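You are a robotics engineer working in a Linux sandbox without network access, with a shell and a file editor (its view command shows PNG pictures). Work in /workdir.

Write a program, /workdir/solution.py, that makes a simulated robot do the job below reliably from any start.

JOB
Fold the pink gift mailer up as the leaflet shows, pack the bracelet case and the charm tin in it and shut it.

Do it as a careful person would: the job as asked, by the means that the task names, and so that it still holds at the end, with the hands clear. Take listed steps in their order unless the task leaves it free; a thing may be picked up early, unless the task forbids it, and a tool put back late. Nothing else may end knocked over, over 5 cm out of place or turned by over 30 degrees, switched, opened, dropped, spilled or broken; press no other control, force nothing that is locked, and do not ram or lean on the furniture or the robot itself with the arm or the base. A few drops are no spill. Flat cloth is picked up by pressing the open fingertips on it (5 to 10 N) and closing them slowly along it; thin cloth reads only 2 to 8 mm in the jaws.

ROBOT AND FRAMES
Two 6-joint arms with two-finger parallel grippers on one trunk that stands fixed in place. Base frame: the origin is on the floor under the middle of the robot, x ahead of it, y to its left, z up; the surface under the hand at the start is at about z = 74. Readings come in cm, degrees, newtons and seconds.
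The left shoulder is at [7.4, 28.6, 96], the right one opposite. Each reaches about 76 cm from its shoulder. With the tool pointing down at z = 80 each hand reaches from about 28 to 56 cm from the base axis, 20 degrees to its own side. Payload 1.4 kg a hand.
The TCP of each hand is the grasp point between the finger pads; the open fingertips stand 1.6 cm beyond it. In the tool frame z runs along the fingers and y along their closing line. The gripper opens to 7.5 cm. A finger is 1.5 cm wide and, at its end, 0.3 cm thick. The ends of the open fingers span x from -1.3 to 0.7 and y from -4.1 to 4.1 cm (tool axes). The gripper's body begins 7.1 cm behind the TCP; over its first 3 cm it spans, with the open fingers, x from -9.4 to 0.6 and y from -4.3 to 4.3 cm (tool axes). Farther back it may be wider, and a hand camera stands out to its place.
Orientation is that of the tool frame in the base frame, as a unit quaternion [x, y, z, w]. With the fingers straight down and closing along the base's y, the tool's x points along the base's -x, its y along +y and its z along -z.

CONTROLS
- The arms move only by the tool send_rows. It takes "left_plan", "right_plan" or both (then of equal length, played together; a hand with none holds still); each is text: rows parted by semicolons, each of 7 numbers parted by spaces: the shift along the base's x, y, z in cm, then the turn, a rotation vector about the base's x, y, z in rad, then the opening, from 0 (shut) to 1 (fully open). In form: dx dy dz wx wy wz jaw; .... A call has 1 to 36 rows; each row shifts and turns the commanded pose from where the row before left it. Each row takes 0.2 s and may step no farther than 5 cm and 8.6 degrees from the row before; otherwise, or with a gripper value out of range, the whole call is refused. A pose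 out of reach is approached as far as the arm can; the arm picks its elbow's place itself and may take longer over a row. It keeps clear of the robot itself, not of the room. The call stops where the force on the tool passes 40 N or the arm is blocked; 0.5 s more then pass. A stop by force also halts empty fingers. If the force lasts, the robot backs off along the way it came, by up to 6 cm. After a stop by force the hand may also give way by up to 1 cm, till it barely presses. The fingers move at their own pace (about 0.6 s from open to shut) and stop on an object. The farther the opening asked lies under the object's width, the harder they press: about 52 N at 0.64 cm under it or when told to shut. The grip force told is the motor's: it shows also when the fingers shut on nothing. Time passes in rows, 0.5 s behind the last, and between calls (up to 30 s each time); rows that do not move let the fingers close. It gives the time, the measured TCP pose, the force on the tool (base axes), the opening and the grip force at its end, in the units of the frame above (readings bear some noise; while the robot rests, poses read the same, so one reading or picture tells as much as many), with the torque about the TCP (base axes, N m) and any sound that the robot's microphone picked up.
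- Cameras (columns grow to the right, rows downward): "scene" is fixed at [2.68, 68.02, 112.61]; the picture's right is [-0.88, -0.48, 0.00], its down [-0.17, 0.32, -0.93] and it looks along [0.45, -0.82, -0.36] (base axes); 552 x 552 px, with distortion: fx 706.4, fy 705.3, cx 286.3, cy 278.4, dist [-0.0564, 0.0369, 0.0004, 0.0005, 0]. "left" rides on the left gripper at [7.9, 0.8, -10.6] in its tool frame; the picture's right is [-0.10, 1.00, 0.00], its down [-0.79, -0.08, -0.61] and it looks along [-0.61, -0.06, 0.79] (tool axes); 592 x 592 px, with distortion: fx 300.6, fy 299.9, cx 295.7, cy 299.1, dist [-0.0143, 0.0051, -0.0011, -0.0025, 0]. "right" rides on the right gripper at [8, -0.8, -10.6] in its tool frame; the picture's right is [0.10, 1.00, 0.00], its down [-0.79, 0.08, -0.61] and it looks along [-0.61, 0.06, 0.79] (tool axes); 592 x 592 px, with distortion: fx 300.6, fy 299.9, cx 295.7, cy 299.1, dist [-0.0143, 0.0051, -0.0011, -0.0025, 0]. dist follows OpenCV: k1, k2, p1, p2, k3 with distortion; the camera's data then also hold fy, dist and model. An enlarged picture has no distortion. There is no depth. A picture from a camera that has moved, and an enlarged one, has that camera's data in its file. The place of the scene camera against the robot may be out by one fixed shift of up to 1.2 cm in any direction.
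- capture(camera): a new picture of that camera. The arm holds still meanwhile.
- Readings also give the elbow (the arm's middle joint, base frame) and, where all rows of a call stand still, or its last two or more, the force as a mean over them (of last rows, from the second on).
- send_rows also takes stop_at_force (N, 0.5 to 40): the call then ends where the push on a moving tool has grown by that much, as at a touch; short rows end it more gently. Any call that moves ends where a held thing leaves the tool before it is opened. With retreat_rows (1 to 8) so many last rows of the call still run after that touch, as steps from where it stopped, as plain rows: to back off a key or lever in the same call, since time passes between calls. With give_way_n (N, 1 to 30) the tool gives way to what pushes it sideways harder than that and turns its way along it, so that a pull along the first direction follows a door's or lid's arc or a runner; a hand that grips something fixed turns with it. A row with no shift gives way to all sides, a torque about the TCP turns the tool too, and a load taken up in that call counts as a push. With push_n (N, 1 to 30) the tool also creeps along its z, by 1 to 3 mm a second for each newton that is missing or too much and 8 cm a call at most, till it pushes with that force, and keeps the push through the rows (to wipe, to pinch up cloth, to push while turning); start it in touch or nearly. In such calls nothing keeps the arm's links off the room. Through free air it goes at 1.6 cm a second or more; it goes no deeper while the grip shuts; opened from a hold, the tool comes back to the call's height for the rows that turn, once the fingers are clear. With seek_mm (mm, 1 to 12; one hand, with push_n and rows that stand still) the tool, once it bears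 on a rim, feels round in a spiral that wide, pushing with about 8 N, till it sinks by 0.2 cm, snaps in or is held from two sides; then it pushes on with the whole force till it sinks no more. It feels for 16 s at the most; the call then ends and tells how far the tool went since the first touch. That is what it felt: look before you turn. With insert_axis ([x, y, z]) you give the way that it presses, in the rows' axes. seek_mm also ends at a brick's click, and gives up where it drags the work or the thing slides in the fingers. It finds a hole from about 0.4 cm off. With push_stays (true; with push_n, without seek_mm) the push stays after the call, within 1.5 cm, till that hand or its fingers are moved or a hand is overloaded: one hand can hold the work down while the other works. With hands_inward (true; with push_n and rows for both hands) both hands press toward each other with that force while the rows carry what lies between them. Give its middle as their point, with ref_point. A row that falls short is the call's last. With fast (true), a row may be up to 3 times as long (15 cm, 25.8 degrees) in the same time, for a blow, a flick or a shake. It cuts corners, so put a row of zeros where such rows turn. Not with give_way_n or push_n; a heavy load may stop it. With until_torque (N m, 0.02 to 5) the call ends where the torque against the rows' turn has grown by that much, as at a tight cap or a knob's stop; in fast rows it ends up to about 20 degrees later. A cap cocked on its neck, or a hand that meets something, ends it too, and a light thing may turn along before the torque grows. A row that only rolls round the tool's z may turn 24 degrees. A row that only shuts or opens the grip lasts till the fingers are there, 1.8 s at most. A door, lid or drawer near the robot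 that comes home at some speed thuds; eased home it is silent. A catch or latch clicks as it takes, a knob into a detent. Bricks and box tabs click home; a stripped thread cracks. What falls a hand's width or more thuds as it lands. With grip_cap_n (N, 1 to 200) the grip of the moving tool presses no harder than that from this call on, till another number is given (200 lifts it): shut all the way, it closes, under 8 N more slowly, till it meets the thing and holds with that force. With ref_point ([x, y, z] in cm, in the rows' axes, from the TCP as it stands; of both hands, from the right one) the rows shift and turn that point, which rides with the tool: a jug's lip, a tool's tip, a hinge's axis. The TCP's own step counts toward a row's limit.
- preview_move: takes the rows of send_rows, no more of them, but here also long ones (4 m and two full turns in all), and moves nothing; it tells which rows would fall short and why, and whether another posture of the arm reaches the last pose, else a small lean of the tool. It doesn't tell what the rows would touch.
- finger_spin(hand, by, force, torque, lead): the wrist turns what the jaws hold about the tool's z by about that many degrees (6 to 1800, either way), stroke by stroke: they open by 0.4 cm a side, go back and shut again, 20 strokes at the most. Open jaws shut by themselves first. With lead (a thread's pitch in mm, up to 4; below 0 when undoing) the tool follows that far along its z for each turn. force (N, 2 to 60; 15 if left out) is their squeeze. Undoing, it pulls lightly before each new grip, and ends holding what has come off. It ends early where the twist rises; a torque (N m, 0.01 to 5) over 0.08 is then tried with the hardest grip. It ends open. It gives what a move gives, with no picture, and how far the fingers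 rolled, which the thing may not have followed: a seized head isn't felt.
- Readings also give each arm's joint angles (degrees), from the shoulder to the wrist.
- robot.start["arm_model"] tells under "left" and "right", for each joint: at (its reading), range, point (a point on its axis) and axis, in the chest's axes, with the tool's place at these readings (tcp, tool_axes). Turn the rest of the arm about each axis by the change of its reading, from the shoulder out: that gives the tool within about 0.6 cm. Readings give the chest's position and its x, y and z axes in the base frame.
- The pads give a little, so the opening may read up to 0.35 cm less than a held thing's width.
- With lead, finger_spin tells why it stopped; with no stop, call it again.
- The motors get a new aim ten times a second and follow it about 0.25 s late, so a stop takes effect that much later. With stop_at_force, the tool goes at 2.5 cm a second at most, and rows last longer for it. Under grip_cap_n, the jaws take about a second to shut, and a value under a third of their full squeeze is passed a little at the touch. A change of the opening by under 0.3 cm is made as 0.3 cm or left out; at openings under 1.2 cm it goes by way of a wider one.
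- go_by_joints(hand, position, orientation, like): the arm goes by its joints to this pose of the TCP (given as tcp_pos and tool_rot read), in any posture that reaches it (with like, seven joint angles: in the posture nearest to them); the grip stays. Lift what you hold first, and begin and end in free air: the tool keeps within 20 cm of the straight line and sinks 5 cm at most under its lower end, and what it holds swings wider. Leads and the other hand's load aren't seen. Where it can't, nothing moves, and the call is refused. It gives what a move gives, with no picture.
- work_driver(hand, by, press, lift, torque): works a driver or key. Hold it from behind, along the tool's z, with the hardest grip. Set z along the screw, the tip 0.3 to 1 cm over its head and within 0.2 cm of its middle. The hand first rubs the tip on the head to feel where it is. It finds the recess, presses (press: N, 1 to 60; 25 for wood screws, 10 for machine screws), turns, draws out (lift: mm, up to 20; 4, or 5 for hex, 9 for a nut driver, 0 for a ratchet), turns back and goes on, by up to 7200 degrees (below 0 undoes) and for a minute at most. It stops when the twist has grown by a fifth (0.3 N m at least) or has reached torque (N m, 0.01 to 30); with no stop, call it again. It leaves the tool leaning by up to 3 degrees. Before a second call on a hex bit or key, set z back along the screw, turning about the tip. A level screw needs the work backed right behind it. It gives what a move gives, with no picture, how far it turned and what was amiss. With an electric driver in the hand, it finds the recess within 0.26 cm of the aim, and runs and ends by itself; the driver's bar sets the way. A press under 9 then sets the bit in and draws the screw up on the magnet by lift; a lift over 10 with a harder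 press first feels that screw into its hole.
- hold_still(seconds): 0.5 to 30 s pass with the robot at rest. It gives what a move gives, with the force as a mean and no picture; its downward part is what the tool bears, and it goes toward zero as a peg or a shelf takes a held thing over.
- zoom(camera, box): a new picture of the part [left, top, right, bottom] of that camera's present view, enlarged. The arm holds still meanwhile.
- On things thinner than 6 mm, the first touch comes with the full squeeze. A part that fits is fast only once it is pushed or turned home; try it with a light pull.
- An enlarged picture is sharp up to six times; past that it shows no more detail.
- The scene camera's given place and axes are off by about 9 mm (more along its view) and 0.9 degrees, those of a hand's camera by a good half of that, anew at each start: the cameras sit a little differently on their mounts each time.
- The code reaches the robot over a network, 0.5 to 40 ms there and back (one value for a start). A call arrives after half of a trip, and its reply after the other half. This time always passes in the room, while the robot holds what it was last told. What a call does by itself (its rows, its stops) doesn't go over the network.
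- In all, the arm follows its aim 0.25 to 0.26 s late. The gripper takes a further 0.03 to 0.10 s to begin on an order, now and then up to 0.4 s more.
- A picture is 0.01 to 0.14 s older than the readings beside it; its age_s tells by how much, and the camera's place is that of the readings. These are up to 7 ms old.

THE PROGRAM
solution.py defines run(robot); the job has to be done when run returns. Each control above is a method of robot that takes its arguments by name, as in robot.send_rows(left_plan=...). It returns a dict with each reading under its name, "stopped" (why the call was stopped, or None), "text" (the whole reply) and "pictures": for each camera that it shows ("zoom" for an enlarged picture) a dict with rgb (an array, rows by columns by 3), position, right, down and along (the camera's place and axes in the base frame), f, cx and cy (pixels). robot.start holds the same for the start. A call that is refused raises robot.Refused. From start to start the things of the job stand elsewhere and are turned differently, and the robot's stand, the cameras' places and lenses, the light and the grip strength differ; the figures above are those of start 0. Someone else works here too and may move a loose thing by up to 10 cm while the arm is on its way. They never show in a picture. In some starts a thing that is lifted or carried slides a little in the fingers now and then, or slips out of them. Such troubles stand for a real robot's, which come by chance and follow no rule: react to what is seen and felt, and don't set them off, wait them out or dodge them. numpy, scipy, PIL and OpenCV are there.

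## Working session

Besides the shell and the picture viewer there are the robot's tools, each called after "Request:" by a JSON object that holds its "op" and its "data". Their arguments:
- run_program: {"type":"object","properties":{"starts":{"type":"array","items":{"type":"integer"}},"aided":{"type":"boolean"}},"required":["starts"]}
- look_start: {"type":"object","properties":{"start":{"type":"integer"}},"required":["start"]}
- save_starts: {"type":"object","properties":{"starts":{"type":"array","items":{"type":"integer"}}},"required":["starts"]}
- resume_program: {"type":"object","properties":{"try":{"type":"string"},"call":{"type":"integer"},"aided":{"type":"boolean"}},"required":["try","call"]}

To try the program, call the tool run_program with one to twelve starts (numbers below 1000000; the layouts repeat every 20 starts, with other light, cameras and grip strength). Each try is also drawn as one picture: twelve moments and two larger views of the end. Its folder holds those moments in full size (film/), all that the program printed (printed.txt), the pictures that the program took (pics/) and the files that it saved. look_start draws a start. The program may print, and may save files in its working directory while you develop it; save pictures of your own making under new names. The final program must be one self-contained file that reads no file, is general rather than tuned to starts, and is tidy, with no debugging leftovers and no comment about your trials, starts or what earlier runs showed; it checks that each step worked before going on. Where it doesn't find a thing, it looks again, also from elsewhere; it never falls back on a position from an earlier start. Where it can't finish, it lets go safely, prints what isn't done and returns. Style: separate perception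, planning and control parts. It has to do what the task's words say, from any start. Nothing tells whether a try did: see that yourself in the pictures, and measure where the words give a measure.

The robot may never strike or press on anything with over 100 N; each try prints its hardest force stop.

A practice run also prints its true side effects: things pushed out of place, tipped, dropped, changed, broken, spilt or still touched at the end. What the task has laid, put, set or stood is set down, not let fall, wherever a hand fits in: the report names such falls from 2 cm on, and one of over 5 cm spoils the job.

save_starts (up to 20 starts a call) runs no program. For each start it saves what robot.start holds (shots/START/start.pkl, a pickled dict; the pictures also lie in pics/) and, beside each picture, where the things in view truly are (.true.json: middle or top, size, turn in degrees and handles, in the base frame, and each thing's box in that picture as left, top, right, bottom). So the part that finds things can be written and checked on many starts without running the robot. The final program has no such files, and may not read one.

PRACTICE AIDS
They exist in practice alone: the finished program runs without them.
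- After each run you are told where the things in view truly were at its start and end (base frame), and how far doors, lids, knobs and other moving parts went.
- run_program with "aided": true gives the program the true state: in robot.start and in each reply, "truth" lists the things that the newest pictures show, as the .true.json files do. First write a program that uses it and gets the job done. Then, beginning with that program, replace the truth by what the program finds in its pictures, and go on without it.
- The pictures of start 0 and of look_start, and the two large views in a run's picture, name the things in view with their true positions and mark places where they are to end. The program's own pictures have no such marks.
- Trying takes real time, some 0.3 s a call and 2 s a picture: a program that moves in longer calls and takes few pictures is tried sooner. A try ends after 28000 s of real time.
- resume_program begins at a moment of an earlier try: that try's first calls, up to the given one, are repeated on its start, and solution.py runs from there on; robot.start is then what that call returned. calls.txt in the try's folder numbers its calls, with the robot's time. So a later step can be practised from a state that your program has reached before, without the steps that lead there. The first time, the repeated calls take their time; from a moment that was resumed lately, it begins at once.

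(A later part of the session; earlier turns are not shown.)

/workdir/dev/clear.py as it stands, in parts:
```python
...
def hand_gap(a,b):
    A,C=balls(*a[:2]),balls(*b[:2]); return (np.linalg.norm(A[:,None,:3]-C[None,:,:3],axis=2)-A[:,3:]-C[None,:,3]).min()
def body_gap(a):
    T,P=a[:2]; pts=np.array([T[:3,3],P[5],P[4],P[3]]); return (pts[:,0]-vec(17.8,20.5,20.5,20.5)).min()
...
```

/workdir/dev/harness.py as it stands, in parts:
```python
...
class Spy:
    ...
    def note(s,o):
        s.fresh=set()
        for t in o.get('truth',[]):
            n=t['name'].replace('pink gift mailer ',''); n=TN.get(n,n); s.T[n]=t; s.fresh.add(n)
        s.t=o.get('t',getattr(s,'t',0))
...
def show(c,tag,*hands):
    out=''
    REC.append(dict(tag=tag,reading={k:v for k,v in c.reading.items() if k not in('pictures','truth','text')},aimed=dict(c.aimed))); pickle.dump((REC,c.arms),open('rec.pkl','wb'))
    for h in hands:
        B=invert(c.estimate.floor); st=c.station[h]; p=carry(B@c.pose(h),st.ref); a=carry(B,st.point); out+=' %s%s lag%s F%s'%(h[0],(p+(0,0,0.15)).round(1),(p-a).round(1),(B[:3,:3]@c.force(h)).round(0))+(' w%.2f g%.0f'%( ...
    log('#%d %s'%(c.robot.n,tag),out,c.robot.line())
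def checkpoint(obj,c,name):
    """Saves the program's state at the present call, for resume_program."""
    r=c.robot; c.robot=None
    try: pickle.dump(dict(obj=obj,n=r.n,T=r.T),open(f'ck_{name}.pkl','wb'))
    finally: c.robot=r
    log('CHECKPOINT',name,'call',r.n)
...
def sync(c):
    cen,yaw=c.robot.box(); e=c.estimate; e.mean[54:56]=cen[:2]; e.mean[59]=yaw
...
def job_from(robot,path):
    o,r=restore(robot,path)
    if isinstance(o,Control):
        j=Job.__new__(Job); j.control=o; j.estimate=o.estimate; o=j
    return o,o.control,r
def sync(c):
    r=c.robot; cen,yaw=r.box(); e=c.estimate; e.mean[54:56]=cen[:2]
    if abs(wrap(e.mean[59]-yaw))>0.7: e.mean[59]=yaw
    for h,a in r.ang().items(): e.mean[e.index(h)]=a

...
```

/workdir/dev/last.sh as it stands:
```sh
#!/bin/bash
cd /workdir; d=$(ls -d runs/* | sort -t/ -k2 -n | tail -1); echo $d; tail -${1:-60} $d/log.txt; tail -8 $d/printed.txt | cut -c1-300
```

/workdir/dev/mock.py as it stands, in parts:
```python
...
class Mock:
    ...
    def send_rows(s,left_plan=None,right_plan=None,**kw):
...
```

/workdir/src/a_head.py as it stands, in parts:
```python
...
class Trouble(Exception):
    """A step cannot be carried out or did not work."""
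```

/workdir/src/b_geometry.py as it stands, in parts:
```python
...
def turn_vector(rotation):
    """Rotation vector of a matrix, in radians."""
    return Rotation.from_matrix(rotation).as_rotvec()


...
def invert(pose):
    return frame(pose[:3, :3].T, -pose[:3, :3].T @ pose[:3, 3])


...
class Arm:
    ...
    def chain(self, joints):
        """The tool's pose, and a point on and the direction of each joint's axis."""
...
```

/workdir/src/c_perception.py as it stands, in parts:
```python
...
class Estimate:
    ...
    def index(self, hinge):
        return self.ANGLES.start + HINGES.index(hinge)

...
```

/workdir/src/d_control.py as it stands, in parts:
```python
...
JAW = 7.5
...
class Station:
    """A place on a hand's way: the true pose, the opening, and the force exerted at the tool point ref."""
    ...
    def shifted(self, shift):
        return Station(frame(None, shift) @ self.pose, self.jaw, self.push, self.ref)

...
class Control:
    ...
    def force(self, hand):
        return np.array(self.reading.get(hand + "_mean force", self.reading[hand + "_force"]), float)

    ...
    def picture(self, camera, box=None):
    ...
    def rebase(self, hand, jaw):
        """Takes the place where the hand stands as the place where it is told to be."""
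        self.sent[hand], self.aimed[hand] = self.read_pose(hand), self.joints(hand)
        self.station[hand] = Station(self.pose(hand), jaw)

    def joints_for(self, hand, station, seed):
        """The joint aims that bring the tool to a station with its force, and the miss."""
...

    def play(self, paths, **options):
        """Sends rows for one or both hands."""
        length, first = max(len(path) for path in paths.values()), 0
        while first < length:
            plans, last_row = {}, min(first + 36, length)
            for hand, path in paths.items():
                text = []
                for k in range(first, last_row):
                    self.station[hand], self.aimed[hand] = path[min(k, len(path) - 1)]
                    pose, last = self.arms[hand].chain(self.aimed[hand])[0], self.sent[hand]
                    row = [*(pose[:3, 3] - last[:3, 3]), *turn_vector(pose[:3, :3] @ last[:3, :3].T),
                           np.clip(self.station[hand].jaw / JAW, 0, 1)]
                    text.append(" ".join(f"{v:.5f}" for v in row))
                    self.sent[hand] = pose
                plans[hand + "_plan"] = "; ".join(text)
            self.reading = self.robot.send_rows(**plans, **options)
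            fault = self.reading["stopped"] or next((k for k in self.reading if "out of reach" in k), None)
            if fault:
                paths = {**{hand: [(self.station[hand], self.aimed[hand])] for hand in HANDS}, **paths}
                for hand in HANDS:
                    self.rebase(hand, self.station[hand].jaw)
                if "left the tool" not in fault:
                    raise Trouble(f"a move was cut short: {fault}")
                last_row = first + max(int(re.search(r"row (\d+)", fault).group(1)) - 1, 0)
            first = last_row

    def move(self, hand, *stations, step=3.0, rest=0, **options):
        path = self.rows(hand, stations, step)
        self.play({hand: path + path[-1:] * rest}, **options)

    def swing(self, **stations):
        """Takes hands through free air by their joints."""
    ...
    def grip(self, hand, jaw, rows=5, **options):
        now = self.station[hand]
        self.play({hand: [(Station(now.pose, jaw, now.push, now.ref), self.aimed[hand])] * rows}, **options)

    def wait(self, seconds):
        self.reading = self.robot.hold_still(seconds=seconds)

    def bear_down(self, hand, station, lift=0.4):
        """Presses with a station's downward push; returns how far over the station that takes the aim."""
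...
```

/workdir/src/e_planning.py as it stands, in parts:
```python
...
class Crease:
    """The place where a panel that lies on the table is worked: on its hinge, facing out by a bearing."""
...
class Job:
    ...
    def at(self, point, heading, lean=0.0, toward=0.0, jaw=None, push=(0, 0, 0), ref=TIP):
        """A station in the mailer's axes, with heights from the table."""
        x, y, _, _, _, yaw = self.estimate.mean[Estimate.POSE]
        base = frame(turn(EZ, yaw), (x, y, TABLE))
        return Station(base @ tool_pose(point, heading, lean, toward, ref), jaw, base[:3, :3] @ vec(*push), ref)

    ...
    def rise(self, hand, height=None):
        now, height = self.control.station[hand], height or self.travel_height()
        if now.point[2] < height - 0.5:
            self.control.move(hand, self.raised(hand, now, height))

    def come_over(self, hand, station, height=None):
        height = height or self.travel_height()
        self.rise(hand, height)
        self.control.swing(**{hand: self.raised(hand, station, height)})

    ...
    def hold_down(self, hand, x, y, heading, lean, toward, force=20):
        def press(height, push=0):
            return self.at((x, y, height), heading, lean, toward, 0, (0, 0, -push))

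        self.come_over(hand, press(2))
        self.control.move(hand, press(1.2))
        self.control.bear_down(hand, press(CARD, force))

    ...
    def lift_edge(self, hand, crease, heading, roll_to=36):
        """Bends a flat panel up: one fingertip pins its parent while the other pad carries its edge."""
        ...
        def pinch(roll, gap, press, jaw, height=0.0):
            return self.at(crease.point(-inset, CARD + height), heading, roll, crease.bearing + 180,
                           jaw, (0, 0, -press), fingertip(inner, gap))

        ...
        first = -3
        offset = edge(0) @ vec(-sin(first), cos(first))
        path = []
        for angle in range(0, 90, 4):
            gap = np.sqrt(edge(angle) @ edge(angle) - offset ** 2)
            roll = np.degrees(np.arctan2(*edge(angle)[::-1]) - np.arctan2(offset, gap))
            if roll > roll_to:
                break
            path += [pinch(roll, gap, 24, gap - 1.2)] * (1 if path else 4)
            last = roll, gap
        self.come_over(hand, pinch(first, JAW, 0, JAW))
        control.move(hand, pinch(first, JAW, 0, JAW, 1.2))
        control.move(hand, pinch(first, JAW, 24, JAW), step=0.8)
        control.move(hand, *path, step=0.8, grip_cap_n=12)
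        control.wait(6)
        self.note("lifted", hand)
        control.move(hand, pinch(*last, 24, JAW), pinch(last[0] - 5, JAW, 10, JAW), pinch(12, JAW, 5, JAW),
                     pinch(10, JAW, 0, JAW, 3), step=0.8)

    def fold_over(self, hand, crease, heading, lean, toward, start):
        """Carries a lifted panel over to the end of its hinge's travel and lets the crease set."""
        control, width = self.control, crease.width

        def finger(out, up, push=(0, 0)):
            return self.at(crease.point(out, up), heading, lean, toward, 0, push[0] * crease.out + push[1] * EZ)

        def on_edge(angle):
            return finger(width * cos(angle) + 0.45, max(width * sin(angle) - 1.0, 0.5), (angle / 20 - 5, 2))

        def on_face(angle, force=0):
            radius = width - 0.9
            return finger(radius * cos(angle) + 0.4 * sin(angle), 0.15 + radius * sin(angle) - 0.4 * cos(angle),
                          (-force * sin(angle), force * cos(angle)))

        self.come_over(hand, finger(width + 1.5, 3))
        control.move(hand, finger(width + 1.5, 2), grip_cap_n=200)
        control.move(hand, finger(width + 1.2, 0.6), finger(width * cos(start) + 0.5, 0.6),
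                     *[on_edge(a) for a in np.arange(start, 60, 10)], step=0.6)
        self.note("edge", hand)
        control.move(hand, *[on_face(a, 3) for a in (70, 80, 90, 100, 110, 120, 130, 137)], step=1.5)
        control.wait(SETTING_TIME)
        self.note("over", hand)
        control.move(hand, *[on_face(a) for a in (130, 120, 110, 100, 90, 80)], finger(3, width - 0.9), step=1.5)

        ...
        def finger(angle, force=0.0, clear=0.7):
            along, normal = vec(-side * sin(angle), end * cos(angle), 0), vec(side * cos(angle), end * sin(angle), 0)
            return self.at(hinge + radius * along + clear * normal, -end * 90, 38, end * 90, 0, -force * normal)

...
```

View /tmp/m.png

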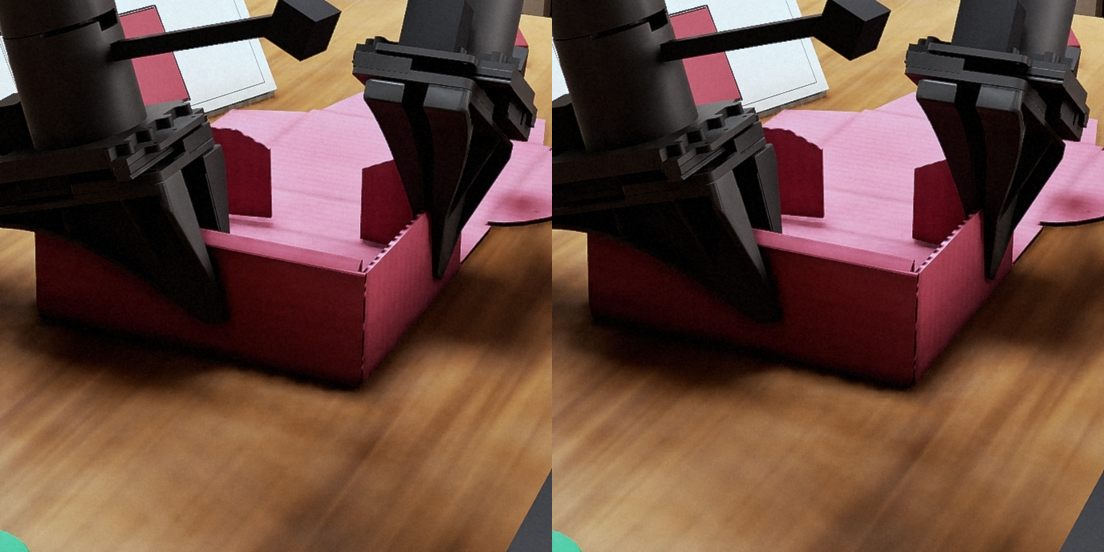

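```bash
cd /workdir; cat dev/clear.py; cat > /tmp/t.py <<'EOF'
import sys; sys.path.insert(0,'/workdir/dev')
from harness import *
from clear import *
o=pickle.load(open('/workdir/runs/034_start14/ck_near.pkl','rb'))['obj']; j=o; c=j.control
res=[]
for xl in (0,3):
  ql,m=c.joints_for('left',j.at((xl,7.3,1.8),0),c.aimed['left']); L=c.arms['left'].chain(ql)
  for xr in (-6.5,-4):
    for hd in (-45,0,45,90,135):
      for lean in (20,30,40,50):
        for tw in (-90,-120,-150,180):
            q,m=c.joints_for('right',j.at((xr,7.1,6.3),hd,lean,tw),c.aimed['right'])
            if m>0.1: continue
            R=c.arms['right'].chain(q); res.append((xl,xr,lean,round(hand_gap(L,R),1),round(body_gap(R),1),hd,tw))
import itertools
for k,g in itertools.groupby(sorted(res,key=lambda r:(r[:3],-min(r[3],r[4]))),key=lambda r:r[:3]): print(k,[tuple(float(v) for v in r[3:]) for r in list(g)[:3]])
EOF
python3 /tmp/t.py
```

```text
from harness import *
X=[-5.69,-8.76,2.9,3.48,3.92,0.07,5.48,4.84,4.05]
def seg(a,b,n=14): return a+(b-a)*np.linspace(0,1,n)[:,None]
def balls(T,P,x=X):
    a=carry(T,(x[0],0,x[1])); b=carry(T,(x[2],0,x[3]))
    return np.vstack([np.c_[seg(a,b),np.linspace(x[4],x[5],14)],np.c_[seg(P[2],P[3]),np.full(14,x[6])],np.c_[seg(P[3],P[4],5),np.full(5,x[7])],np.c_[seg(P[4],P[5],4),np.full(4,x[8])]])
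def hand_gap(a,b):
    A,C=balls(*a[:2]),balls(*b[:2]); return (np.linalg.norm(A[:,None,:3]-C[None,:,:3],axis=2)-A[:,3:]-C[None,:,3]).min()
def body_gap(a):
    T,P=a[:2]; pts=np.array([T[:3,3],P[5],P[4],P[3]]); return (pts[:,0]-vec(17.8,20.5,20.5,20.5)).min()
def hull(T,jaw):
    """corner points of fingers, body and camera"""
    p=[FINGER_HULL*(1,s,1)+(0,s*jaw/2,0) for s in (1,-1)]
    p=[np.c_[q[:,0],np.clip(q[:,1],-4.3,4.3),np.minimum(q[:,2],1.6)] for q in p]
    body=[(x,y,z) for x in (-9.4,0.6) for y in (-4.3,4.3) for z in (-7.1,-10.1)]
    cam=[(x,y,z) for x in (6,11) for y in (-3,3) for z in (-9,-13)]
    return carry(T,np.vstack(p)),carry(T,body),carry(T,cam)
if __name__=='__main__':
    out,arms=pickle.load(open('/workdir/runs/010_start14/probe.pkl','rb')); g=[]
    for kind,k,p,why,lp,lq,j in out:
        if k is None or 'body' not in why or k<1: continue
        q,m=arms['right'].solve(p,arms['right'].rest)
        if m<0.1: g.append(body_gap(arms['right'].chain(q)))
    print(np.percentile(g,[0,5,25,50,75,95,100]))
(0, -6.5, 20) [(2.4, 1.7, 135.0, -150.0), (1.2, 3.5, 135.0, -120.0), (1.1, 9.5, -45.0, -120.0)]
(0, -6.5, 30) [(4.3, 7.3, -45.0, -120.0), (3.7, 4.3, -45.0, -150.0), (2.7, 12.0, -45.0, -90.0)]
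(0, -6.5, 40) [(5.3, 11.3, -45.0, -90.0), (7.0, 5.3, -45.0, -120.0), (4.4, 6.3, 0.0, -120.0)]
(0, -6.5, 50) [(5.5, 10.5, -45.0, -90.0), (4.8, 4.5, 135.0, -90.0), (6.0, 4.4, 0.0, -120.0)]
(0, -4, 20) [(0.8, 4.0, 135.0, -150.0), (-0.3, 11.9, -45.0, -120.0), (-0.4, 5.9, 135.0, -120.0)]
(0, -4, 30) [(2.9, 9.6, -45.0, -120.0), (2.2, 6.6, -45.0, -150.0), (1.9, 3.8, 135.0, -120.0)]
(0, -4, 40) [(4.7, 7.6, -45.0, -120.0), (5.3, 3.8, -45.0, -150.0), (3.3, 13.8, -45.0, -90.0)]
(0, -4, 50) [(5.1, 5.8, -45.0, -120.0), (4.3, 5.4, 45.0, -120.0), (4.0, 6.7, 0.0, -120.0)]
(3, -6.5, 20) [(2.3, 9.5, -45.0, -120.0), (1.7, 7.4, -45.0, -150.0), (1.7, 3.5, 135.0, -120.0)]
(3, -6.5, 30) [(5.6, 7.3, -45.0, -120.0), (4.3, 12.0, -45.0, -90.0), (4.7, 4.3, -45.0, -150.0)]
(3, -6.5, 40) [(7.0, 11.3, -45.0, -90.0), (5.6, 6.3, 0.0, -120.0), (8.8, 5.3, -45.0, -120.0)]
(3, -6.5, 50) [(7.9, 10.5, -45.0, -90.0), (5.3, 7.6, 90.0, -90.0), (5.0, 11.8, 0.0, -90.0)]
(3, -4, 20) [(1.2, 4.0, 135.0, -150.0), (1.0, 11.9, -45.0, -120.0), (0.4, 9.8, -45.0, -150.0)]
(3, -4, 30) [(4.3, 9.6, -45.0, -120.0), (3.3, 6.6, -45.0, -150.0), (3.1, 14.5, -45.0, -90.0)]
(3, -4, 40) [(7.4, 7.6, -45.0, -120.0), (5.7, 13.8, -45.0, -90.0), (4.3, 8.7, 0.0, -120.0)]
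(3, -4, 50) [(6.4, 6.7, 0.0, -120.0), (5.9, 12.9, -45.0, -90.0), (7.8, 5.8, -45.0, -120.0)]
```

```bash
cd /workdir; cat > solution.py <<'EOF'
import sys,re; sys.path.insert(0,'/workdir/dev')
from harness import *
def run(robot):
    j,c,r=job_from(robot,'/workdir/runs/034_start14/ck_near.pkl')
    def look(t): c.picture('scene'); sync(c); show(c,t)
    h='left'
    def mid(x,z,jaw,lean=0): return j.at((x,7.3,z),0,lean,0,jaw)
    look('start')
    c.move(h,mid(0,1.8,1.25),rest=4,grip_cap_n=60,step=0.6); j.note('near',h)
    st=c.station['right']; c.move('right',Station(st.pose,3).shifted(0.8*EZ),rest=3); c.move('right',c.station['right'].shifted(vec(0,0,8))); j.note('right off',h)
    def top(z,push=0): return j.at((-5.5,7.9,z),-45,45,-105,0,(0,0,-push))
    c.swing(right=top(11).shifted((0,-6,0))); c.move('right',top(8))
    checkpoint(j,c,'top')
    for z in (7.0,6.5,6.1,5.7,5.3,4.9,4.5,4.1,3.7):
        c.move('right',top(z),step=0.5); j.note('press','right')
        if c.force('right')[2]>26: break
    c.picture('scene',(200,230,420,450))
    for jaw in (1.7,2.2,1.2,0.8,1.3):
        c.move(h,mid(0,1.8,jaw),rest=4); show(c,'jaw','left','right')
    c.move('right',top(9)); j.note('off',h)
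    c.grip(h,2.5,rows=4); j.note('open',h)
    c.grip(h,6,rows=4); j.note('open',h)
    c.move('right',top(11).shifted((0,-8,0)))
    j.rise(h); j.note('free',h)
    look('end')
    checkpoint(j,c,'front')
EOF
python3 dev/mock.py 14 runs/034_start14/ck_near.pkl | tail -15
```

```text
mock ok
```

Request:
{"op": "resume_program", "data": {"try": "034_start14", "call": 172, "aided": true}}

```text
start 14: the program ran to its end; ended at 361 s after 28 calls; force stops 0; side effects: none; picture: runs/036_start14/film.png
truly, at the start (base frame, cm): pink gift mailer middle [38.2, 3.9, 74.1], turned 177.0 degrees; bracelet case middle [41.8, -40.7, 74.9], turned 24.0 degrees; pink gift mailer inside top [38.2, 3.7, 74.3], turned 177.0 degrees; charm tin middle [38.3, 33.7, 74.8], turned -66.0 degrees; pink gift mailer wall top middle [38.8, 17.6, 74.1], turned to -0.0 degrees (shut 90.0, open 0.0); pink gift mailer front wall middle [38.7, 14.4, 74.1], turned to -0.0 degrees (shut 90.0, open 0.0); pink gift mailer inner wall middle [38.9, 20.7, 74.1], turned to -0.0 degrees (shut 90.0, open 0.0); pink gift mailer right front ear middle [27.2, 14.6, 74.1], turned to -0.0 degrees (shut 90.0, open 0.0); pink gift mailer left front ear middle [50.1, 13.6, 74.1], turned to -0.0 degrees (shut 90.0, open 0.0); pink gift mailer right lid wing middle [26.8, -16.5, 74.1], turned to 0.0 degrees (shut 90.0, open 0.0); pink gift mailer right side middle [26.7, 4.4, 74.1], turned to -0.0 degrees (shut 90.0, open 0.0); pink gift mailer lid middle [37.2, -16.6, 74.1], turned to 0.0 degrees (shut 90.0, open 0.0); pink gift mailer right back ear middle [26.2, -5.9, 74.1], turned to 0.0 degrees (shut 90.0, open 0.0); pink gift mailer back wall middle [37.7, -6.7, 74.1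], turned to -0.0 degrees (shut 90.0, open 0.0); pink gift mailer lid flap middle [36.8, -26.2, 74.1], turned to 0.0 degrees (shut 90.0, open 0.0); pink gift mailer left side middle [49.7, 3.3, 74.1], turned to -0.0 degrees (shut 90.0, open 0.0)
truly, at the end (base frame, cm): pink gift mailer middle [39.6, 3.3, 74.1], turned 175.0 degrees; bracelet case middle [41.8, -40.7, 74.9], turned 24.0 degrees; pink gift mailer inside top [39.6, 3.1, 74.3], turned 175.0 degrees; charm tin middle [38.3, 33.7, 74.8], turned -66.0 degrees; pink gift mailer inner wall middle [40.4, 11.9, 80.5], turned to 71.4 degrees (shut 90.0, open 0.0); pink gift mailer wall top middle [40.7, 14.4, 79.0], turned to 32.9 degrees (shut 90.0, open 0.0); pink gift mailer front wall middle [40.5, 12.6, 76.4], turned to 52.0 degrees (shut 90.0, open 0.0); pink gift mailer right front ear middle [34.1, 11.4, 77.5], turned to 86.0 degrees (shut 90.0, open 0.0); pink gift mailer right side middle [30.5, 4.1, 77.0], turned to 79.7 degrees (shut 90.0, open 0.0); pink gift mailer left front ear middle [46.5, 10.2, 77.4], turned to 85.9 degrees (shut 90.0, open 0.0); pink gift mailer right back ear middle [32.5, -4.2, 77.5], turned to 73.6 degrees (shut 90.0, open 0.0); pink gift mailer left side middle [48.7, 2.4, 77.0], turned to 80.6 degrees (shut 90.0, open 0.0); pink gift mailer left back ear middle [45.1, -5.0, 77.4], turned to 82.6 degrees (shut 90.0, open 0.0); pink gift mailer back wall middle [38.6, -7.2, 74.2], turned to 0.1 degrees (shut 90.0, open 0.0); pink gift mailer lid middle [37.6, -17.2, 74.2], turned to -0.1 degrees (shut 90.0, open 0.0); pink gift mailer right lid wing middle [27.3, -16.5, 74.2], turned to 0.3 degrees (shut 90.0, open 0.0)
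truly, parts that move: pink gift mailer wall top turns from 90 (shut) to 0 (open) degrees: -0 at the start, -0 to 59.6 on the way, 32.9 at the end; pink gift mailer front wall turns from 90 (shut) to 0 (open) degrees: -0 at the start, -0 to 90.4 on the way, 52 at the end; pink gift mailer inner wall turns from 90 (shut) to 0 (open) degrees: -0 at the start, -0 to 121.6 on the way, 71.4 at the end; pink gift mailer right front ear turns from 90 (shut) to 0 (open) degrees: -0 at the start, -0 to 90 on the way, 86 at the end; pink gift mailer left front ear turns from 90 (shut) to 0 (open) degrees: -0 at the start, -0 to 90 on the way, 85.9 at the end; pink gift mailer right lid wing turns from 90 (shut) to 0 (open) degrees: 0 at the start, 0 to 0.3 on the way, 0.3 at the end; pink gift mailer right side turns from 90 (shut) to 0 (open) degrees: -0 at the start, -0 to 90.2 on the way, 79.7 at the end; pink gift mailer lid turns from 90 (shut) to 0 (open) degrees: 0 at the start, -1.6 to 0 on the way, -0.1 at the end
```

```bash
cd /workdir; dev/last.sh
```

```text
runs/036_start14
#173 start  box 39.4 3.7 74.1 y-1 t0 | F=89 R=37 I=111 fS=85 fFE=90 fBE=83 nS=90 nFE=90 nBE=82
  STOP 174 stopped in row 6 (left hand): the held thing left the tool; the commanded pose is now the  [-0.4, -0.1, 1.3] [-0.5, -1.3, 5.7]
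#175 near[-0. -5. 16.]  l[-0.2  7.3  1.9] lag[-0.2 -0.   0.1] F[ 5. -3.  2.] w1.27 g2 | F=90 R=52 I=122 fS=88
#177 right off[ 1.  0. -3.]  l[-0.2  7.2  1.9] lag[-0.2 -0.1  0.1] F[ 3. -2.  2.] w1.27 g3 | nBE=74
CHECKPOINT top call 179
#180 press[ 2. -1.  2.]  r[-6.   7.6  6.7] lag[-0.5 -0.3 -0.3] F[-0.  0.  4.] | 
#181 press[ 2. -1.  1.]  r[-5.9  7.7  6.4] lag[-0.4 -0.2 -0.1] F[-0. -2.  5.] | 
#182 press[ 2. -1.  2.]  r[-5.9  7.8  6.3] lag[-0.4 -0.1  0.2] F[-1. -3.  7.] box 39.4 3.8 74.3 y-1 t1 | B=-1
#183 press[ 2. -1.  1.]  r[-5.9  8.1  6.3] lag[-0.4  0.2  0.6] F[-2. -3.  8.] box 39.4 3.9 74.4 y-2 t2 | 
#184 press[ 1. -0.  1.]  r[-5.8  8.3  6.2] lag[-0.3  0.4  0.9] F[-3. -4. 10.] box 39.4 4.0 74.6 y-2 t3 | R=54
#185 press[2. 2. 0.]  r[-5.8  8.5  6.2] lag[-0.3  0.6  1.3] F[-4. -7. 11.] box 39.4 4.1 74.7 y-3 t4 | 
#186 press[2. 1. 1.]  r[-5.8  8.7  6.1] lag[-0.3  0.8  1.6] F[-5. -7. 12.] | R=55
#187 press[2. 2. 2.]  r[-5.8  8.9  6.1] lag[-0.3  1.   2. ] F[-3. -8. 14.] box 39.3 4.3 74.8 y-4 t5 | 
#188 press[0. 3. 1.]  r[-5.8  9.1  6.1] lag[-0.3  1.2  2.4] F[-4. -9. 15.] box 39.3 4.4 74.9 y-4 t6 | R=57 I=120
#190 jaw  l[-0.   8.   1.8] lag[-0.   0.7 -0. ] F[-1.  3.  1.] w1.55 g3 r[-5.5  9.2  6.1] lag[0.  1.3 2.4] F[-3. -7. 13.] | I=119
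#191 jaw  l[-0.   7.7  1.7] lag[-0.   0.4 -0.1] F[ 3. -0.  1.] w2.17 g2 r[-5.3  9.2  6.1] lag[0.2 1.3 2.4] F[-2. -5. 12.] box 39.3 4.4 74.9 y-4 t5 | R=56 I=112 nS=88
#192 jaw  l[-0.   8.   1.8] lag[-0.   0.7 -0. ] F[-2.  3. -0.] w1.27 g4 r[-5.3  9.1  6.1] lag[0.2 1.2 2.4] F[-1. -6. 12.] box 39.0 4.6 74.5 y-6 t3 | R=57 I=120 B=-3 L=-2
#193 jaw  l[-0.   8.1  1.8] lag[-0.   0.8 -0. ] F[6. 1. 0.] w1.00 g15 r[-5.3  9.1  6.1] lag[0.2 1.2 2.4] F[-1. -6. 12.] box 39.0 4.6 74.4 y-6 t2 | R=60
#194 jaw  l[-0.1  8.   1.7] lag[-0.1  0.7 -0.1] F[3. 2. 0.] w1.35 g3 r[-5.3  9.2  6.1] lag[0.2 1.3 2.4] F[-1. -5. 12.] | I=117 B=-2
#195 off[-0. -0. -3.]  l[-0.1  7.6  1.8] lag[-0.1  0.3 -0. ] F[1. 1. 0.] w1.35 g2 box 39.0 4.4 74.1 y-6 t0 | R=57 I=118 B=0 L=-0
#196 open[ 0.  1. -4.]  l[-0.1  7.4  1.7] lag[-0.1  0.1 -0.1] F[ 3. -1.  0.] w2.33 g2 box 39.2 4.5 74.1 y-5 t0 | R=49 I=114
#197 open[ 1.  1. -4.]  l[-0.1  7.5  1.7] lag[-0.1  0.2 -0.1] F[ 1. -0.  0.] w6.03 g0 box 39.3 5.0 74.1 y-5 t0 | F=86 R=40 I=93 nS=87
#199 free[ 3.  3. -4.]  l[0.3 7.2 9. ] lag[ 0.3 -0.1 -0.4] F[ 1.  0. -2.] w6.03 g0 box 39.6 3.3 74.1 y-5 t0 | F=52 R=33 I=71 fS=81 fFE=86 nS=80 nFE=86
#200 end  | 
CHECKPOINT front call 200
```

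```bash
cd /workdir; cat > solution.py <<'EOF'
import sys,re; sys.path.insert(0,'/workdir/dev')
from harness import *
def run(robot):
    j,c,r=job_from(robot,'/workdir/runs/036_start14/ck_top.pkl')
    def look(t): c.picture('scene'); sync(c); show(c,t)
    h='left'
    def mid(x,z,jaw,lean=0): return j.at((x,7.3,z),0,lean,0,jaw)
    def top(z,push=0,y=7.7): return j.at((-5.5,y,z),-45,45,-105,0,(0,-push*0.2,-push))
    look('start')
    c.move('right',top(6.5),step=0.5); j.note('press','right')
    for p in (6,12,18,24,30):
        c.move('right',top(6.2,p),step=0.5,rest=1); j.note('press%d'%p,'right')
        if c.force('right')[2]>28: break
    c.picture('scene',(200,230,420,450))
    for jaw in (1.7,2.2,1.2,0.8,1.3):
        c.move(h,mid(0,1.8,jaw),rest=4); show(c,'jaw','left','right')
    c.move('right',top(6.5),top(9)); j.note('off',h)
    c.grip(h,2.5,rows=4); j.note('open',h)
    c.grip(h,6,rows=4); j.note('open',h)
    c.move('right',top(11).shifted((0,-8,0)))
    j.rise(h); j.note('free',h)
    look('end')
    checkpoint(j,c,'front')
EOF
python3 dev/mock.py 14 runs/036_start14/ck_top.pkl | tail -15
```

```text
mock ok
```

Request:
{"op": "resume_program", "data": {"try": "036_start14", "call": 179, "aided": true}}

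```text
start 14: the program crashed; ended at 342 s after 5 calls; force stops 0; side effects: gift mailer front is still touched; gift mailer roll is still touched; gift mailer inner is still touched; picture: runs/037_start14/film.png
truly, at the start (base frame, cm): pink gift mailer middle [38.2, 3.9, 74.1], turned 177.0 degrees; bracelet case middle [41.8, -40.7, 74.9], turned 24.0 degrees; pink gift mailer inside top [38.2, 3.7, 74.3], turned 177.0 degrees; charm tin middle [38.3, 33.7, 74.8], turned -66.0 degrees; pink gift mailer wall top middle [38.8, 17.6, 74.1], turned to -0.0 degrees (shut 90.0, open 0.0); pink gift mailer front wall middle [38.7, 14.4, 74.1], turned to -0.0 degrees (shut 90.0, open 0.0); pink gift mailer inner wall middle [38.9, 20.7, 74.1], turned to -0.0 degrees (shut 90.0, open 0.0); pink gift mailer right front ear middle [27.2, 14.6, 74.1], turned to -0.0 degrees (shut 90.0, open 0.0); pink gift mailer left front ear middle [50.1, 13.6, 74.1], turned to -0.0 degrees (shut 90.0, open 0.0); pink gift mailer right lid wing middle [26.8, -16.5, 74.1], turned to 0.0 degrees (shut 90.0, open 0.0); pink gift mailer right side middle [26.7, 4.4, 74.1], turned to -0.0 degrees (shut 90.0, open 0.0); pink gift mailer lid middle [37.2, -16.6, 74.1], turned to 0.0 degrees (shut 90.0, open 0.0); pink gift mailer right back ear middle [26.2, -5.9, 74.1], turned to 0.0 degrees (shut 90.0, open 0.0); pink gift mailer back wall middle [37.7, -6.7, 74.1], turned to -0.0 degrees (shut 90.0, open 0.0); pink gift mailer lid flap middle [36.8, -26.2, 74.1], turned to 0.0 degrees (shut 90.0, open 0.0); pink gift mailer left side middle [49.7, 3.3, 74.1], turned to -0.0 degrees (shut 90.0, open 0.0)
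truly, at the end (base frame, cm): pink gift mailer middle [39.4, 3.8, 74.2], turned 179.0 degrees; bracelet case middle [41.8, -40.7, 74.9], turned 24.0 degrees; pink gift mailer inside top [39.4, 3.6, 74.4], turned 179.0 degrees; charm tin middle [38.3, 33.7, 74.8], turned -66.0 degrees; pink gift mailer inner wall middle [39.5, 10.6, 77.4], turned to 119.7 degrees (shut 90.0, open 0.0); pink gift mailer front wall middle [39.6, 11.4, 77.0], turned to 90.3 degrees (shut 90.0, open 0.0); pink gift mailer wall top middle [39.5, 11.2, 80.1], turned to 54.9 degrees (shut 90.0, open 0.0); pink gift mailer right front ear middle [33.7, 11.2, 77.1], turned to 89.8 degrees (shut 90.0, open 0.0); pink gift mailer right side middle [30.7, 3.9, 77.1], turned to 88.2 degrees (shut 90.0, open 0.0); pink gift mailer left side middle [48.2, 3.7, 77.1], turned to 87.8 degrees (shut 90.0, open 0.0); pink gift mailer right back ear middle [33.4, -4.3, 77.3], turned to 73.6 degrees (shut 90.0, open 0.0); pink gift mailer left back ear middle [45.2, -4.0, 77.3], turned to 82.9 degrees (shut 90.0, open 0.0); pink gift mailer back wall middle [39.3, -6.8, 74.3], turned to -0.9 degrees (shut 90.0, open 0.0); pink gift mailer lid middle [39.1, -16.8, 74.2], turned to -0.3 degrees (shut 90.0, open 0.0); pink gift mailer right lid wing middle [28.7, -16.9, 74.3], turned to 0.3 degrees (shut 90.0, open 0.0); pink gift mailer left lid wing middle [49.5, -17.2, 74.2], turned to 0.1 degrees (shut 90.0, open 0.0)
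truly, parts that move: pink gift mailer wall top turns from 90 (shut) to 0 (open) degrees: -0 at the start, -0 to 54.9 on the way, 54.9 at the end; pink gift mailer front wall turns from 90 (shut) to 0 (open) degrees: -0 at the start, -0 to 90.4 on the way, 90.3 at the end; pink gift mailer inner wall turns from 90 (shut) to 0 (open) degrees: -0 at the start, -0 to 121.6 on the way, 119.7 at the end; pink gift mailer right front ear turns from 90 (shut) to 0 (open) degrees: -0 at the start, -0 to 90 on the way, 89.8 at the end; pink gift mailer left front ear turns from 90 (shut) to 0 (open) degrees: -0 at the start, -0 to 89.9 on the way, 89.8 at the end; pink gift mailer right lid wing turns from 90 (shut) to 0 (open) degrees: 0 at the start, 0 to 0.3 on the way, 0.3 at the end; pink gift mailer right side turns from 90 (shut) to 0 (open) degrees: -0 at the start, -0 to 90.2 on the way, 88.2 at the end; pink gift mailer lid turns from 90 (shut) to 0 (open) degrees: 0 at the start, -0.3 to 0 on the way, -0.3 at the end
Traceback (most recent call last):
  File "solution.py", line 12, in run
    c.move('right',top(6.2,p),step=0.5,rest=1); j.note('press%d'%p,'right')
    ~~~~~~^^^^^^^^^^^^^^^^^^^^^^^^^^^^^^^^^^^^
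  File "/workdir/src/d_control.py", line 146, in move
    self.play({hand: path + path[-1:] * rest}, **options)
    ~~~~~~~~~^^^^^^^^^^^^^^^^^^^^^^^^^^^^^^^^^^^^^^^^^^^^
  File "/workdir/dev/harness.py", line 85, in _spy_play
    _play(self,paths,**kw)
    ~~~~~^^^^^^^^^^^^^^^^^
  File "/workdir/src/d_control.py", line 133, in play
    self.reading = self.robot.send_rows(**plans, **options)
                   ~~~~~~~~~~~~~~~~~~~~^^^^^^^^^^^^^^^^^^^^
  File "/workdir/dev/harness.py", line 23, in g
    o=f(**kw); s.n+=1; s.note(o)
Refused: row 1 steps farther than a row can; nothing moved
```

```bash
cd /workdir; dev/last.sh
```

```text
runs/037_start14
#180 start  box 39.4 3.7 74.1 y-1 t0 | F=90 R=52 I=121 fS=88 fFE=90 fBE=83 nS=89 nFE=90 nBE=74
#181 press[ 3. -1.  1.]  r[-5.9  7.5  6.4] lag[-0.4 -0.2 -0.1] F[-0. -0.  5.] | 
#182 press6[ 3. -0.  1.]  r[-5.9  7.5  6.1] lag[-0.4 -0.2 -0.1] F[-3. -3. 11.] box 39.4 3.8 74.3 y-1 t1 | R=54 B=-1
  STOP 183 stopped in row 2 (left hand): the held thing left the tool; the commanded pose is now the  [0.0, -1.0, 0.1] [-0.6, -0.8, 3.7]
  File "/workdir/dev/harness.py", line 23, in g
    o=f(**kw); s.n+=1; s.note(o)
           ~~~~~~~~~~~~^^
Refused: row 1 steps farther than a row can; nothing moved
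```

```bash
cd /workdir; python3 - <<'EOF'
s=open('src/d_control.py').read()
old=s[s.index('    def play(self'):s.index('    def move(self')]
new='''    def send(self, rows, **options):
        """Sends rows, each a station and joint aims for one or both hands; returns why they were cut short."""
        plans = {hand: [] for hand in rows[0]}
        for row in rows:
            for hand, (station, joints) in row.items():
                pose, last = self.arms[hand].chain(joints)[0], self.sent[hand]
                numbers = [*(pose[:3, 3] - last[:3, 3]), *turn_vector(pose[:3, :3] @ last[:3, :3].T),
                           np.clip(station.jaw / JAW, 0, 1)]
                plans[hand].append(" ".join(f"{v:.5f}" for v in numbers))
                self.station[hand], self.aimed[hand], self.sent[hand] = station, joints, pose
        self.reading = self.robot.send_rows(**{hand + "_plan": "; ".join(plan) for hand, plan in plans.items()},
                                            **options)
        return self.reading["stopped"] or next((k for k in self.reading if "out of reach" in k), None)

    def split(self, rows):
        """The same rows, with more put between those that lie too far apart."""
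        out, last = [], dict(self.aimed)
        for row in rows:
            count = 1
            for hand, (_, joints) in row.items():
                step = invert(self.arms[hand].chain(last[hand])[0]) @ self.arms[hand].chain(joints)[0]
                count = max(count, np.linalg.norm(step[:3, 3]) / 4.4, np.degrees(np.linalg.norm(turn_vector(step[:3, :3]))) / 7.6)
            for share in np.linspace(0, 1, int(np.ceil(count)) + 1)[1:]:
                out.append({hand: (station, last[hand] + share * (joints - last[hand]))
                            for hand, (station, joints) in row.items()})
            last.update({hand: joints for hand, (_, joints) in row.items()})
        return out

    def play(self, paths, **options):
        """Plays paths for one or both hands, and goes on where card only slipped from between the fingers."""
        length = max(len(path) for path in paths.values())
        rows = self.split([{hand: path[min(k, len(path) - 1)] for hand, path in paths.items()} for k in range(length)])
        slips = 0
        while rows:
            fault = self.send(rows[:36], **options)
            if not fault:
                rows = rows[36:]
                continue
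            still = {hand: (self.station[hand], self.aimed[hand]) for hand in HANDS}
            for hand in HANDS:
                self.rebase(hand, self.station[hand].jaw)
            slips += 1
            if "left the tool" not in fault or slips > 6:
                raise Trouble(f"a move was cut short: {fault}")
            stopped_in = re.search(r"row (\\d+)", fault)
            done = min(int(stopped_in.group(1)) if stopped_in else 36, len(rows), 36) - 1
            rows = self.split([{**still, **row} for row in rows[done:]])

'''
open('src/d_control.py','w').write(s.replace(old,new))
s=open('solution.py').read()
s=s.replace("    look('start')\n","    look('start')\n    c.move(h,mid(0,1.8,0.2),rest=5,grip_cap_n=10); show(c,'jaw','left')\n")
s=s.replace("""    for jaw in (1.7,2.2,1.2,0.8,1.3):
        c.move(h,mid(0,1.8,jaw),rest=4); show(c,'jaw','left','right')""","""    for jaw,cap in ((1.7,60),(2.2,60),(0.2,10),(0.2,30),(1.3,60)):
        c.move(h,mid(0,1.8,jaw),rest=5,grip_cap_n=cap); show(c,'jaw','left','right')""")
open('solution.py','w').write(s)
EOF
python3 dev/mock.py 14 runs/036_start14/ck_top.pkl | tail -15
```

```text
mock ok
```

Request:
{"op": "resume_program", "data": {"try": "036_start14", "call": 179, "aided": true}}

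```text
start 14: the program ran to its end; ended at 365 s after 20 calls; force stops 0; side effects: none; picture: runs/038_start14/film.png
truly, at the start (base frame, cm): pink gift mailer middle [38.2, 3.9, 74.1], turned 177.0 degrees; bracelet case middle [41.8, -40.7, 74.9], turned 24.0 degrees; pink gift mailer inside top [38.2, 3.7, 74.3], turned 177.0 degrees; charm tin middle [38.3, 33.7, 74.8], turned -66.0 degrees; pink gift mailer wall top middle [38.8, 17.6, 74.1], turned to -0.0 degrees (shut 90.0, open 0.0); pink gift mailer front wall middle [38.7, 14.4, 74.1], turned to -0.0 degrees (shut 90.0, open 0.0); pink gift mailer inner wall middle [38.9, 20.7, 74.1], turned to -0.0 degrees (shut 90.0, open 0.0); pink gift mailer right front ear middle [27.2, 14.6, 74.1], turned to -0.0 degrees (shut 90.0, open 0.0); pink gift mailer left front ear middle [50.1, 13.6, 74.1], turned to -0.0 degrees (shut 90.0, open 0.0); pink gift mailer right lid wing middle [26.8, -16.5, 74.1], turned to 0.0 degrees (shut 90.0, open 0.0); pink gift mailer right side middle [26.7, 4.4, 74.1], turned to -0.0 degrees (shut 90.0, open 0.0); pink gift mailer lid middle [37.2, -16.6, 74.1], turned to 0.0 degrees (shut 90.0, open 0.0); pink gift mailer right back ear middle [26.2, -5.9, 74.1], turned to 0.0 degrees (shut 90.0, open 0.0); pink gift mailer back wall middle [37.7, -6.7, 74.1], turned to -0.0 degrees (shut 90.0, open 0.0); pink gift mailer lid flap middle [36.8, -26.2, 74.1], turned to 0.0 degrees (shut 90.0, open 0.0); pink gift mailer left side middle [49.7, 3.3, 74.1], turned to -0.0 degrees (shut 90.0, open 0.0)
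truly, at the end (base frame, cm): pink gift mailer middle [39.6, 3.7, 74.2], turned 179.0 degrees; bracelet case middle [41.8, -40.7, 74.9], turned 24.0 degrees; pink gift mailer inside top [39.6, 3.6, 74.3], turned 179.0 degrees; charm tin middle [38.3, 33.7, 74.8], turned -66.0 degrees; pink gift mailer wall top middle [39.7, 11.1, 79.8], turned to 92.1 degrees (shut 90.0, open 0.0); pink gift mailer inner wall middle [39.7, 10.7, 77.0], turned to 87.2 degrees (shut 90.0, open 0.0); pink gift mailer front wall middle [39.7, 11.4, 77.0], turned to 89.5 degrees (shut 90.0, open 0.0); pink gift mailer right front ear middle [34.0, 11.2, 77.0], turned to 89.6 degrees (shut 90.0, open 0.0); pink gift mailer right side middle [30.9, 3.9, 77.0], turned to 89.6 degrees (shut 90.0, open 0.0); pink gift mailer right back ear middle [33.6, -4.3, 77.0], turned to 73.6 degrees (shut 90.0, open 0.0); pink gift mailer left side middle [48.3, 3.6, 77.0], turned to 89.6 degrees (shut 90.0, open 0.0); pink gift mailer left back ear middle [45.2, -4.0, 77.0], turned to 82.9 degrees (shut 90.0, open 0.0); pink gift mailer back wall middle [39.4, -6.8, 74.2], turned to -0.0 degrees (shut 90.0, open 0.0); pink gift mailer lid middle [39.3, -16.8, 74.1], turned to 0.0 degrees (shut 90.0, open 0.0); pink gift mailer right lid wing middle [28.9, -17.0, 74.2], turned to 0.3 degrees (shut 90.0, open 0.0); pink gift mailer left lid wing middle [49.7, -17.3, 74.2], turned to 0.1 degrees (shut 90.0, open 0.0)
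truly, parts that move: pink gift mailer wall top turns from 90 (shut) to 0 (open) degrees: -0 at the start, -0 to 93.2 on the way, 92.1 at the end; pink gift mailer front wall turns from 90 (shut) to 0 (open) degrees: -0 at the start, -0 to 90.5 on the way, 89.5 at the end; pink gift mailer inner wall turns from 90 (shut) to 0 (open) degrees: -0 at the start, -0 to 121.4 on the way, 87.2 at the end; pink gift mailer right front ear turns from 90 (shut) to 0 (open) degrees: -0 at the start, -0 to 90 on the way, 89.6 at the end; pink gift mailer left front ear turns from 90 (shut) to 0 (open) degrees: -0 at the start, -0 to -0 on the way, -0 at the end; pink gift mailer right lid wing turns from 90 (shut) to 0 (open) degrees: 0 at the start, 0 to 0.3 on the way, 0.3 at the end; pink gift mailer right side turns from 90 (shut) to 0 (open) degrees: -0 at the start, -0 to 89.6 on the way, 89.6 at the end; pink gift mailer lid turns from 90 (shut) to 0 (open) degrees: 0 at the start, 0 to 0 on the way, 0 at the end
```

```bash
cd /workdir; dev/last.sh
```

```text
runs/038_start14
#180 start  box 39.4 3.7 74.1 y-1 t0 | F=90 R=52 I=121 fS=88 fFE=90? fBE=83 nS=89 nFE=90 nBE=74
#181 jaw  l[-0.1  7.3  1.8] lag[-0.1 -0.   0. ] F[-4.  2.  1.] w0.95 g8 | R=58
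#182 press[-6.  3.  0.]  r[-5.9  7.5  6.4] lag[-0.4 -0.2 -0.1] F[-0. -1.  5.] box 39.6 3.7 74.2 y-1 t0 | R=59 I=120
#183 press6[-7.  4.  2.]  r[-5.9  7.5  6.1] lag[-0.4 -0.2 -0.1] F[-1. -0. 11.] | R=60
#184 press12[-6.  3.  1.]  r[-6.1  7.4  5.8] lag[-0.6 -0.3 -0.4] F[-2. -3. 16.] | I=119
#185 press18[-6.  3.  1.]  r[-6.3  7.1  5.5] lag[-0.8 -0.6 -0.7] F[-2. -2. 21.] box 39.6 3.7 74.2 y-1 t1 | 
#186 press24[-4.  3.  1.]  r[-6.5  6.9  4.9] lag[-1.  -0.8 -1.3] F[ 1.  2. 25.] box 39.6 3.7 74.2 y-1 t0 | R=61
#187 press30[-5.  2.  1.]  r[-6.5  6.8  4.6] lag[-1.  -0.9 -1.6] F[-1.  0. 28.] | R=71 I=109
  TEXT 189 heard: click, click
#189 jaw  l[-0.   7.4  1.8] lag[-0.   0.1  0. ] F[ 1. -0. -0.] w1.73 g0 r[-6.5  6.7  4.4] lag[-1.  -1.  -1.8] F[-1. -1. 29.] | R=90 I=91 fS=89
#190 jaw  l[-0.   7.4  1.8] lag[-0.   0.1  0. ] F[-0. -0. -0.] w2.23 g0 r[-6.5  6.7  4.4] lag[-1.  -1.  -1.8] F[-1. -0. 28.] | R=91 I=89
#191 jaw  l[-0.   7.4  1.8] lag[-0.   0.1  0. ] F[ 0. -0. -0.] w0.90 g24 r[-6.5  6.7  4.4] lag[-1.  -1.  -1.8] F[-1. -0. 28.] | 
#192 jaw  l[-0.   7.4  1.8] lag[-0.   0.1  0. ] F[-0. -0. -0.] w0.88 g36 r[-6.5  6.7  4.4] lag[-1.  -1.  -1.8] F[-1. -0. 28.] | 
#193 jaw  l[-0.   7.4  1.8] lag[-0.   0.1  0. ] F[-0.  0. -0.] w1.27 g0 r[-6.5  6.7  4.4] lag[-1.  -1.  -1.8] F[-1. -1. 29.] | R=93 I=87
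#194 off[-0.  1. -4.]  l[-0.   7.4  1.8] lag[-0.   0.1  0. ] F[-1. -1. -1.] w1.27 g0 | F=90 R=92
#195 open[ 0.  0. -4.]  l[-0.1  7.4  1.8] lag[-0.1  0.1  0. ] F[ 1. -1. -0.] w2.48 g0 | 
#196 open[ 0.  0. -4.]  l[-0.1  7.4  1.8] lag[-0.1  0.1  0. ] F[-0. -0. -0.] w5.97 g0 | 
#198 free[ 3.  2. -4.]  l[0.4 7.3 8.9] lag[ 0.4 -0.  -0.4] F[ 1. -0. -3.] w5.97 g0 | 
#199 end  | 
CHECKPOINT front call 199
```

```bash
cd /workdir; python3 - <<'EOF'
s=open('src/d_control.py').read()
s+='''
    def press_along(self, hand, stations, lift, chunk=3, **options):
        """Follows stations that press down, keeping their push by feel; returns the last lift of the aim."""
        for first in range(0, len(stations), chunk):
            part = stations[first:first + chunk]
            self.move(hand, *[station.shifted(lift * EZ) for station in part], step=0.8, **options)
            lift += np.clip((self.force(hand)[2] + part[-1].push[2]) / 45, -0.2, 0.4)
        return lift
'''
open('src/d_control.py','w').write(s)
s=open('src/e_planning.py').read()
old=s[s.index("        control.move(hand, pinch(first, JAW, 24, JAW), step=0.8)"):s.index("    def fold_over")]
new='''        lift = control.bear_down(hand, pinch(first, JAW, 22, JAW))
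        lift = control.press_along(hand, path[:4], lift, chunk=4, grip_cap_n=12)
        lift = control.press_along(hand, path[4:], lift)
        control.wait(6)
        self.note("lifted", hand)
        control.move(hand, pinch(*last, 22, JAW, lift), pinch(last[0] - 5, JAW, 10, JAW, lift), pinch(12, JAW, 5, JAW, lift),
                     pinch(10, JAW, 0, JAW, 3), step=0.8)

'''
s=s.replace(old,new).replace("pinch(roll, gap, 24, gap - 1.2)","pinch(roll, gap, 22, gap - 1.2)")
s=s.replace("def fold_over(self, hand, crease, heading, lean, toward, start):","def fold_over(self, hand, crease, heading, lean, toward, start, end):")
s=s.replace("[on_face(a, 3) for a in (70, 80, 90, 100, 110, 120, 130, 137)]","[on_face(a, 3) for a in [*range(70, end, 10), end]]")
s=s.replace("[on_face(a) for a in (130, 120, 110, 100, 90, 80)], finger(3, width - 0.9)","[on_face(a) for a in range(end - 10, int(0.6 * end) - 10, -10)], finger(3.5, width - 0.9)")
open('src/e_planning.py','w').write(s)
EOF
cat > solution.py <<'EOF'
import sys,re; sys.path.insert(0,'/workdir/dev')
from harness import *
def run(robot):
    j,c,r=job_from(robot,'/workdir/runs/038_start14/ck_front.pkl')
    def look(t): c.picture('scene'); sync(c); show(c,t)
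    look('start')
    far,near,flap=Crease(WING_X,-22,0,4.9),Crease(-WING_X,-22,180,4.9),Crease(0,FLAP_Y,-90,4.78)
    for cr,hd in ((far,90),(near,90),(flap,0)):
        j.lift_edge('right',cr,hd); look('lift')
    checkpoint(j,c,'lifted')
    j.come_over('right',j.at((15,-22,3),90,22,-90))
    j.hold_down('left',0,-16,-90,32,90,18); look('held')
    j.fold_over('right',far,90,22,-90,10,152); look('far')
    j.fold_over('right',near,90,22,-90,10,152); look('near')
    j.fold_over('right',flap,0,25,-90,10,110); look('flap')
    j.rise('right'); j.rise('left'); look('end')
    checkpoint(j,c,'wings')
EOF
python3 dev/mock.py 14 runs/038_start14/ck_front.pkl | tail -15
```

```text
CLOSE call 38 ['right'] hands 0.8 body 21.9 table 7.3 run:13 > fold_over:141
CLOSE call 39 ['right'] hands 0.8 body 22.4 table 8.1 run:13 > fold_over:144
CLOSE call 41 ['right'] hands 0.6 body 2.1 table 14.1 run:14 > fold_over:136 > come_over:71
CLOSE call 42 ['right'] hands 8.9 body 2.0 table 7.2 run:14 > fold_over:137
mock ok
```

```bash
cd /workdir; sed -i "s/j.hold_down('left',0,-16,-90,32,90,18)/j.hold_down('left',0,-16,-90,36,90,18)/; s/,90,22,-90/,90,32,-90/g" solution.py; python3 dev/mock.py 14 runs/038_start14/ck_front.pkl | tail -15
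```

```text
CLOSE call 41 ['right'] hands 4.1 body 1.9 table 11.8 run:14 > fold_over:136 > come_over:71
CLOSE call 42 ['right'] hands 10.8 body 1.8 table 4.8 run:14 > fold_over:137
CLOSE call 43 ['right'] hands 8.2 body 1.9 table 3.4 run:14 > fold_over:138
mock ok
```

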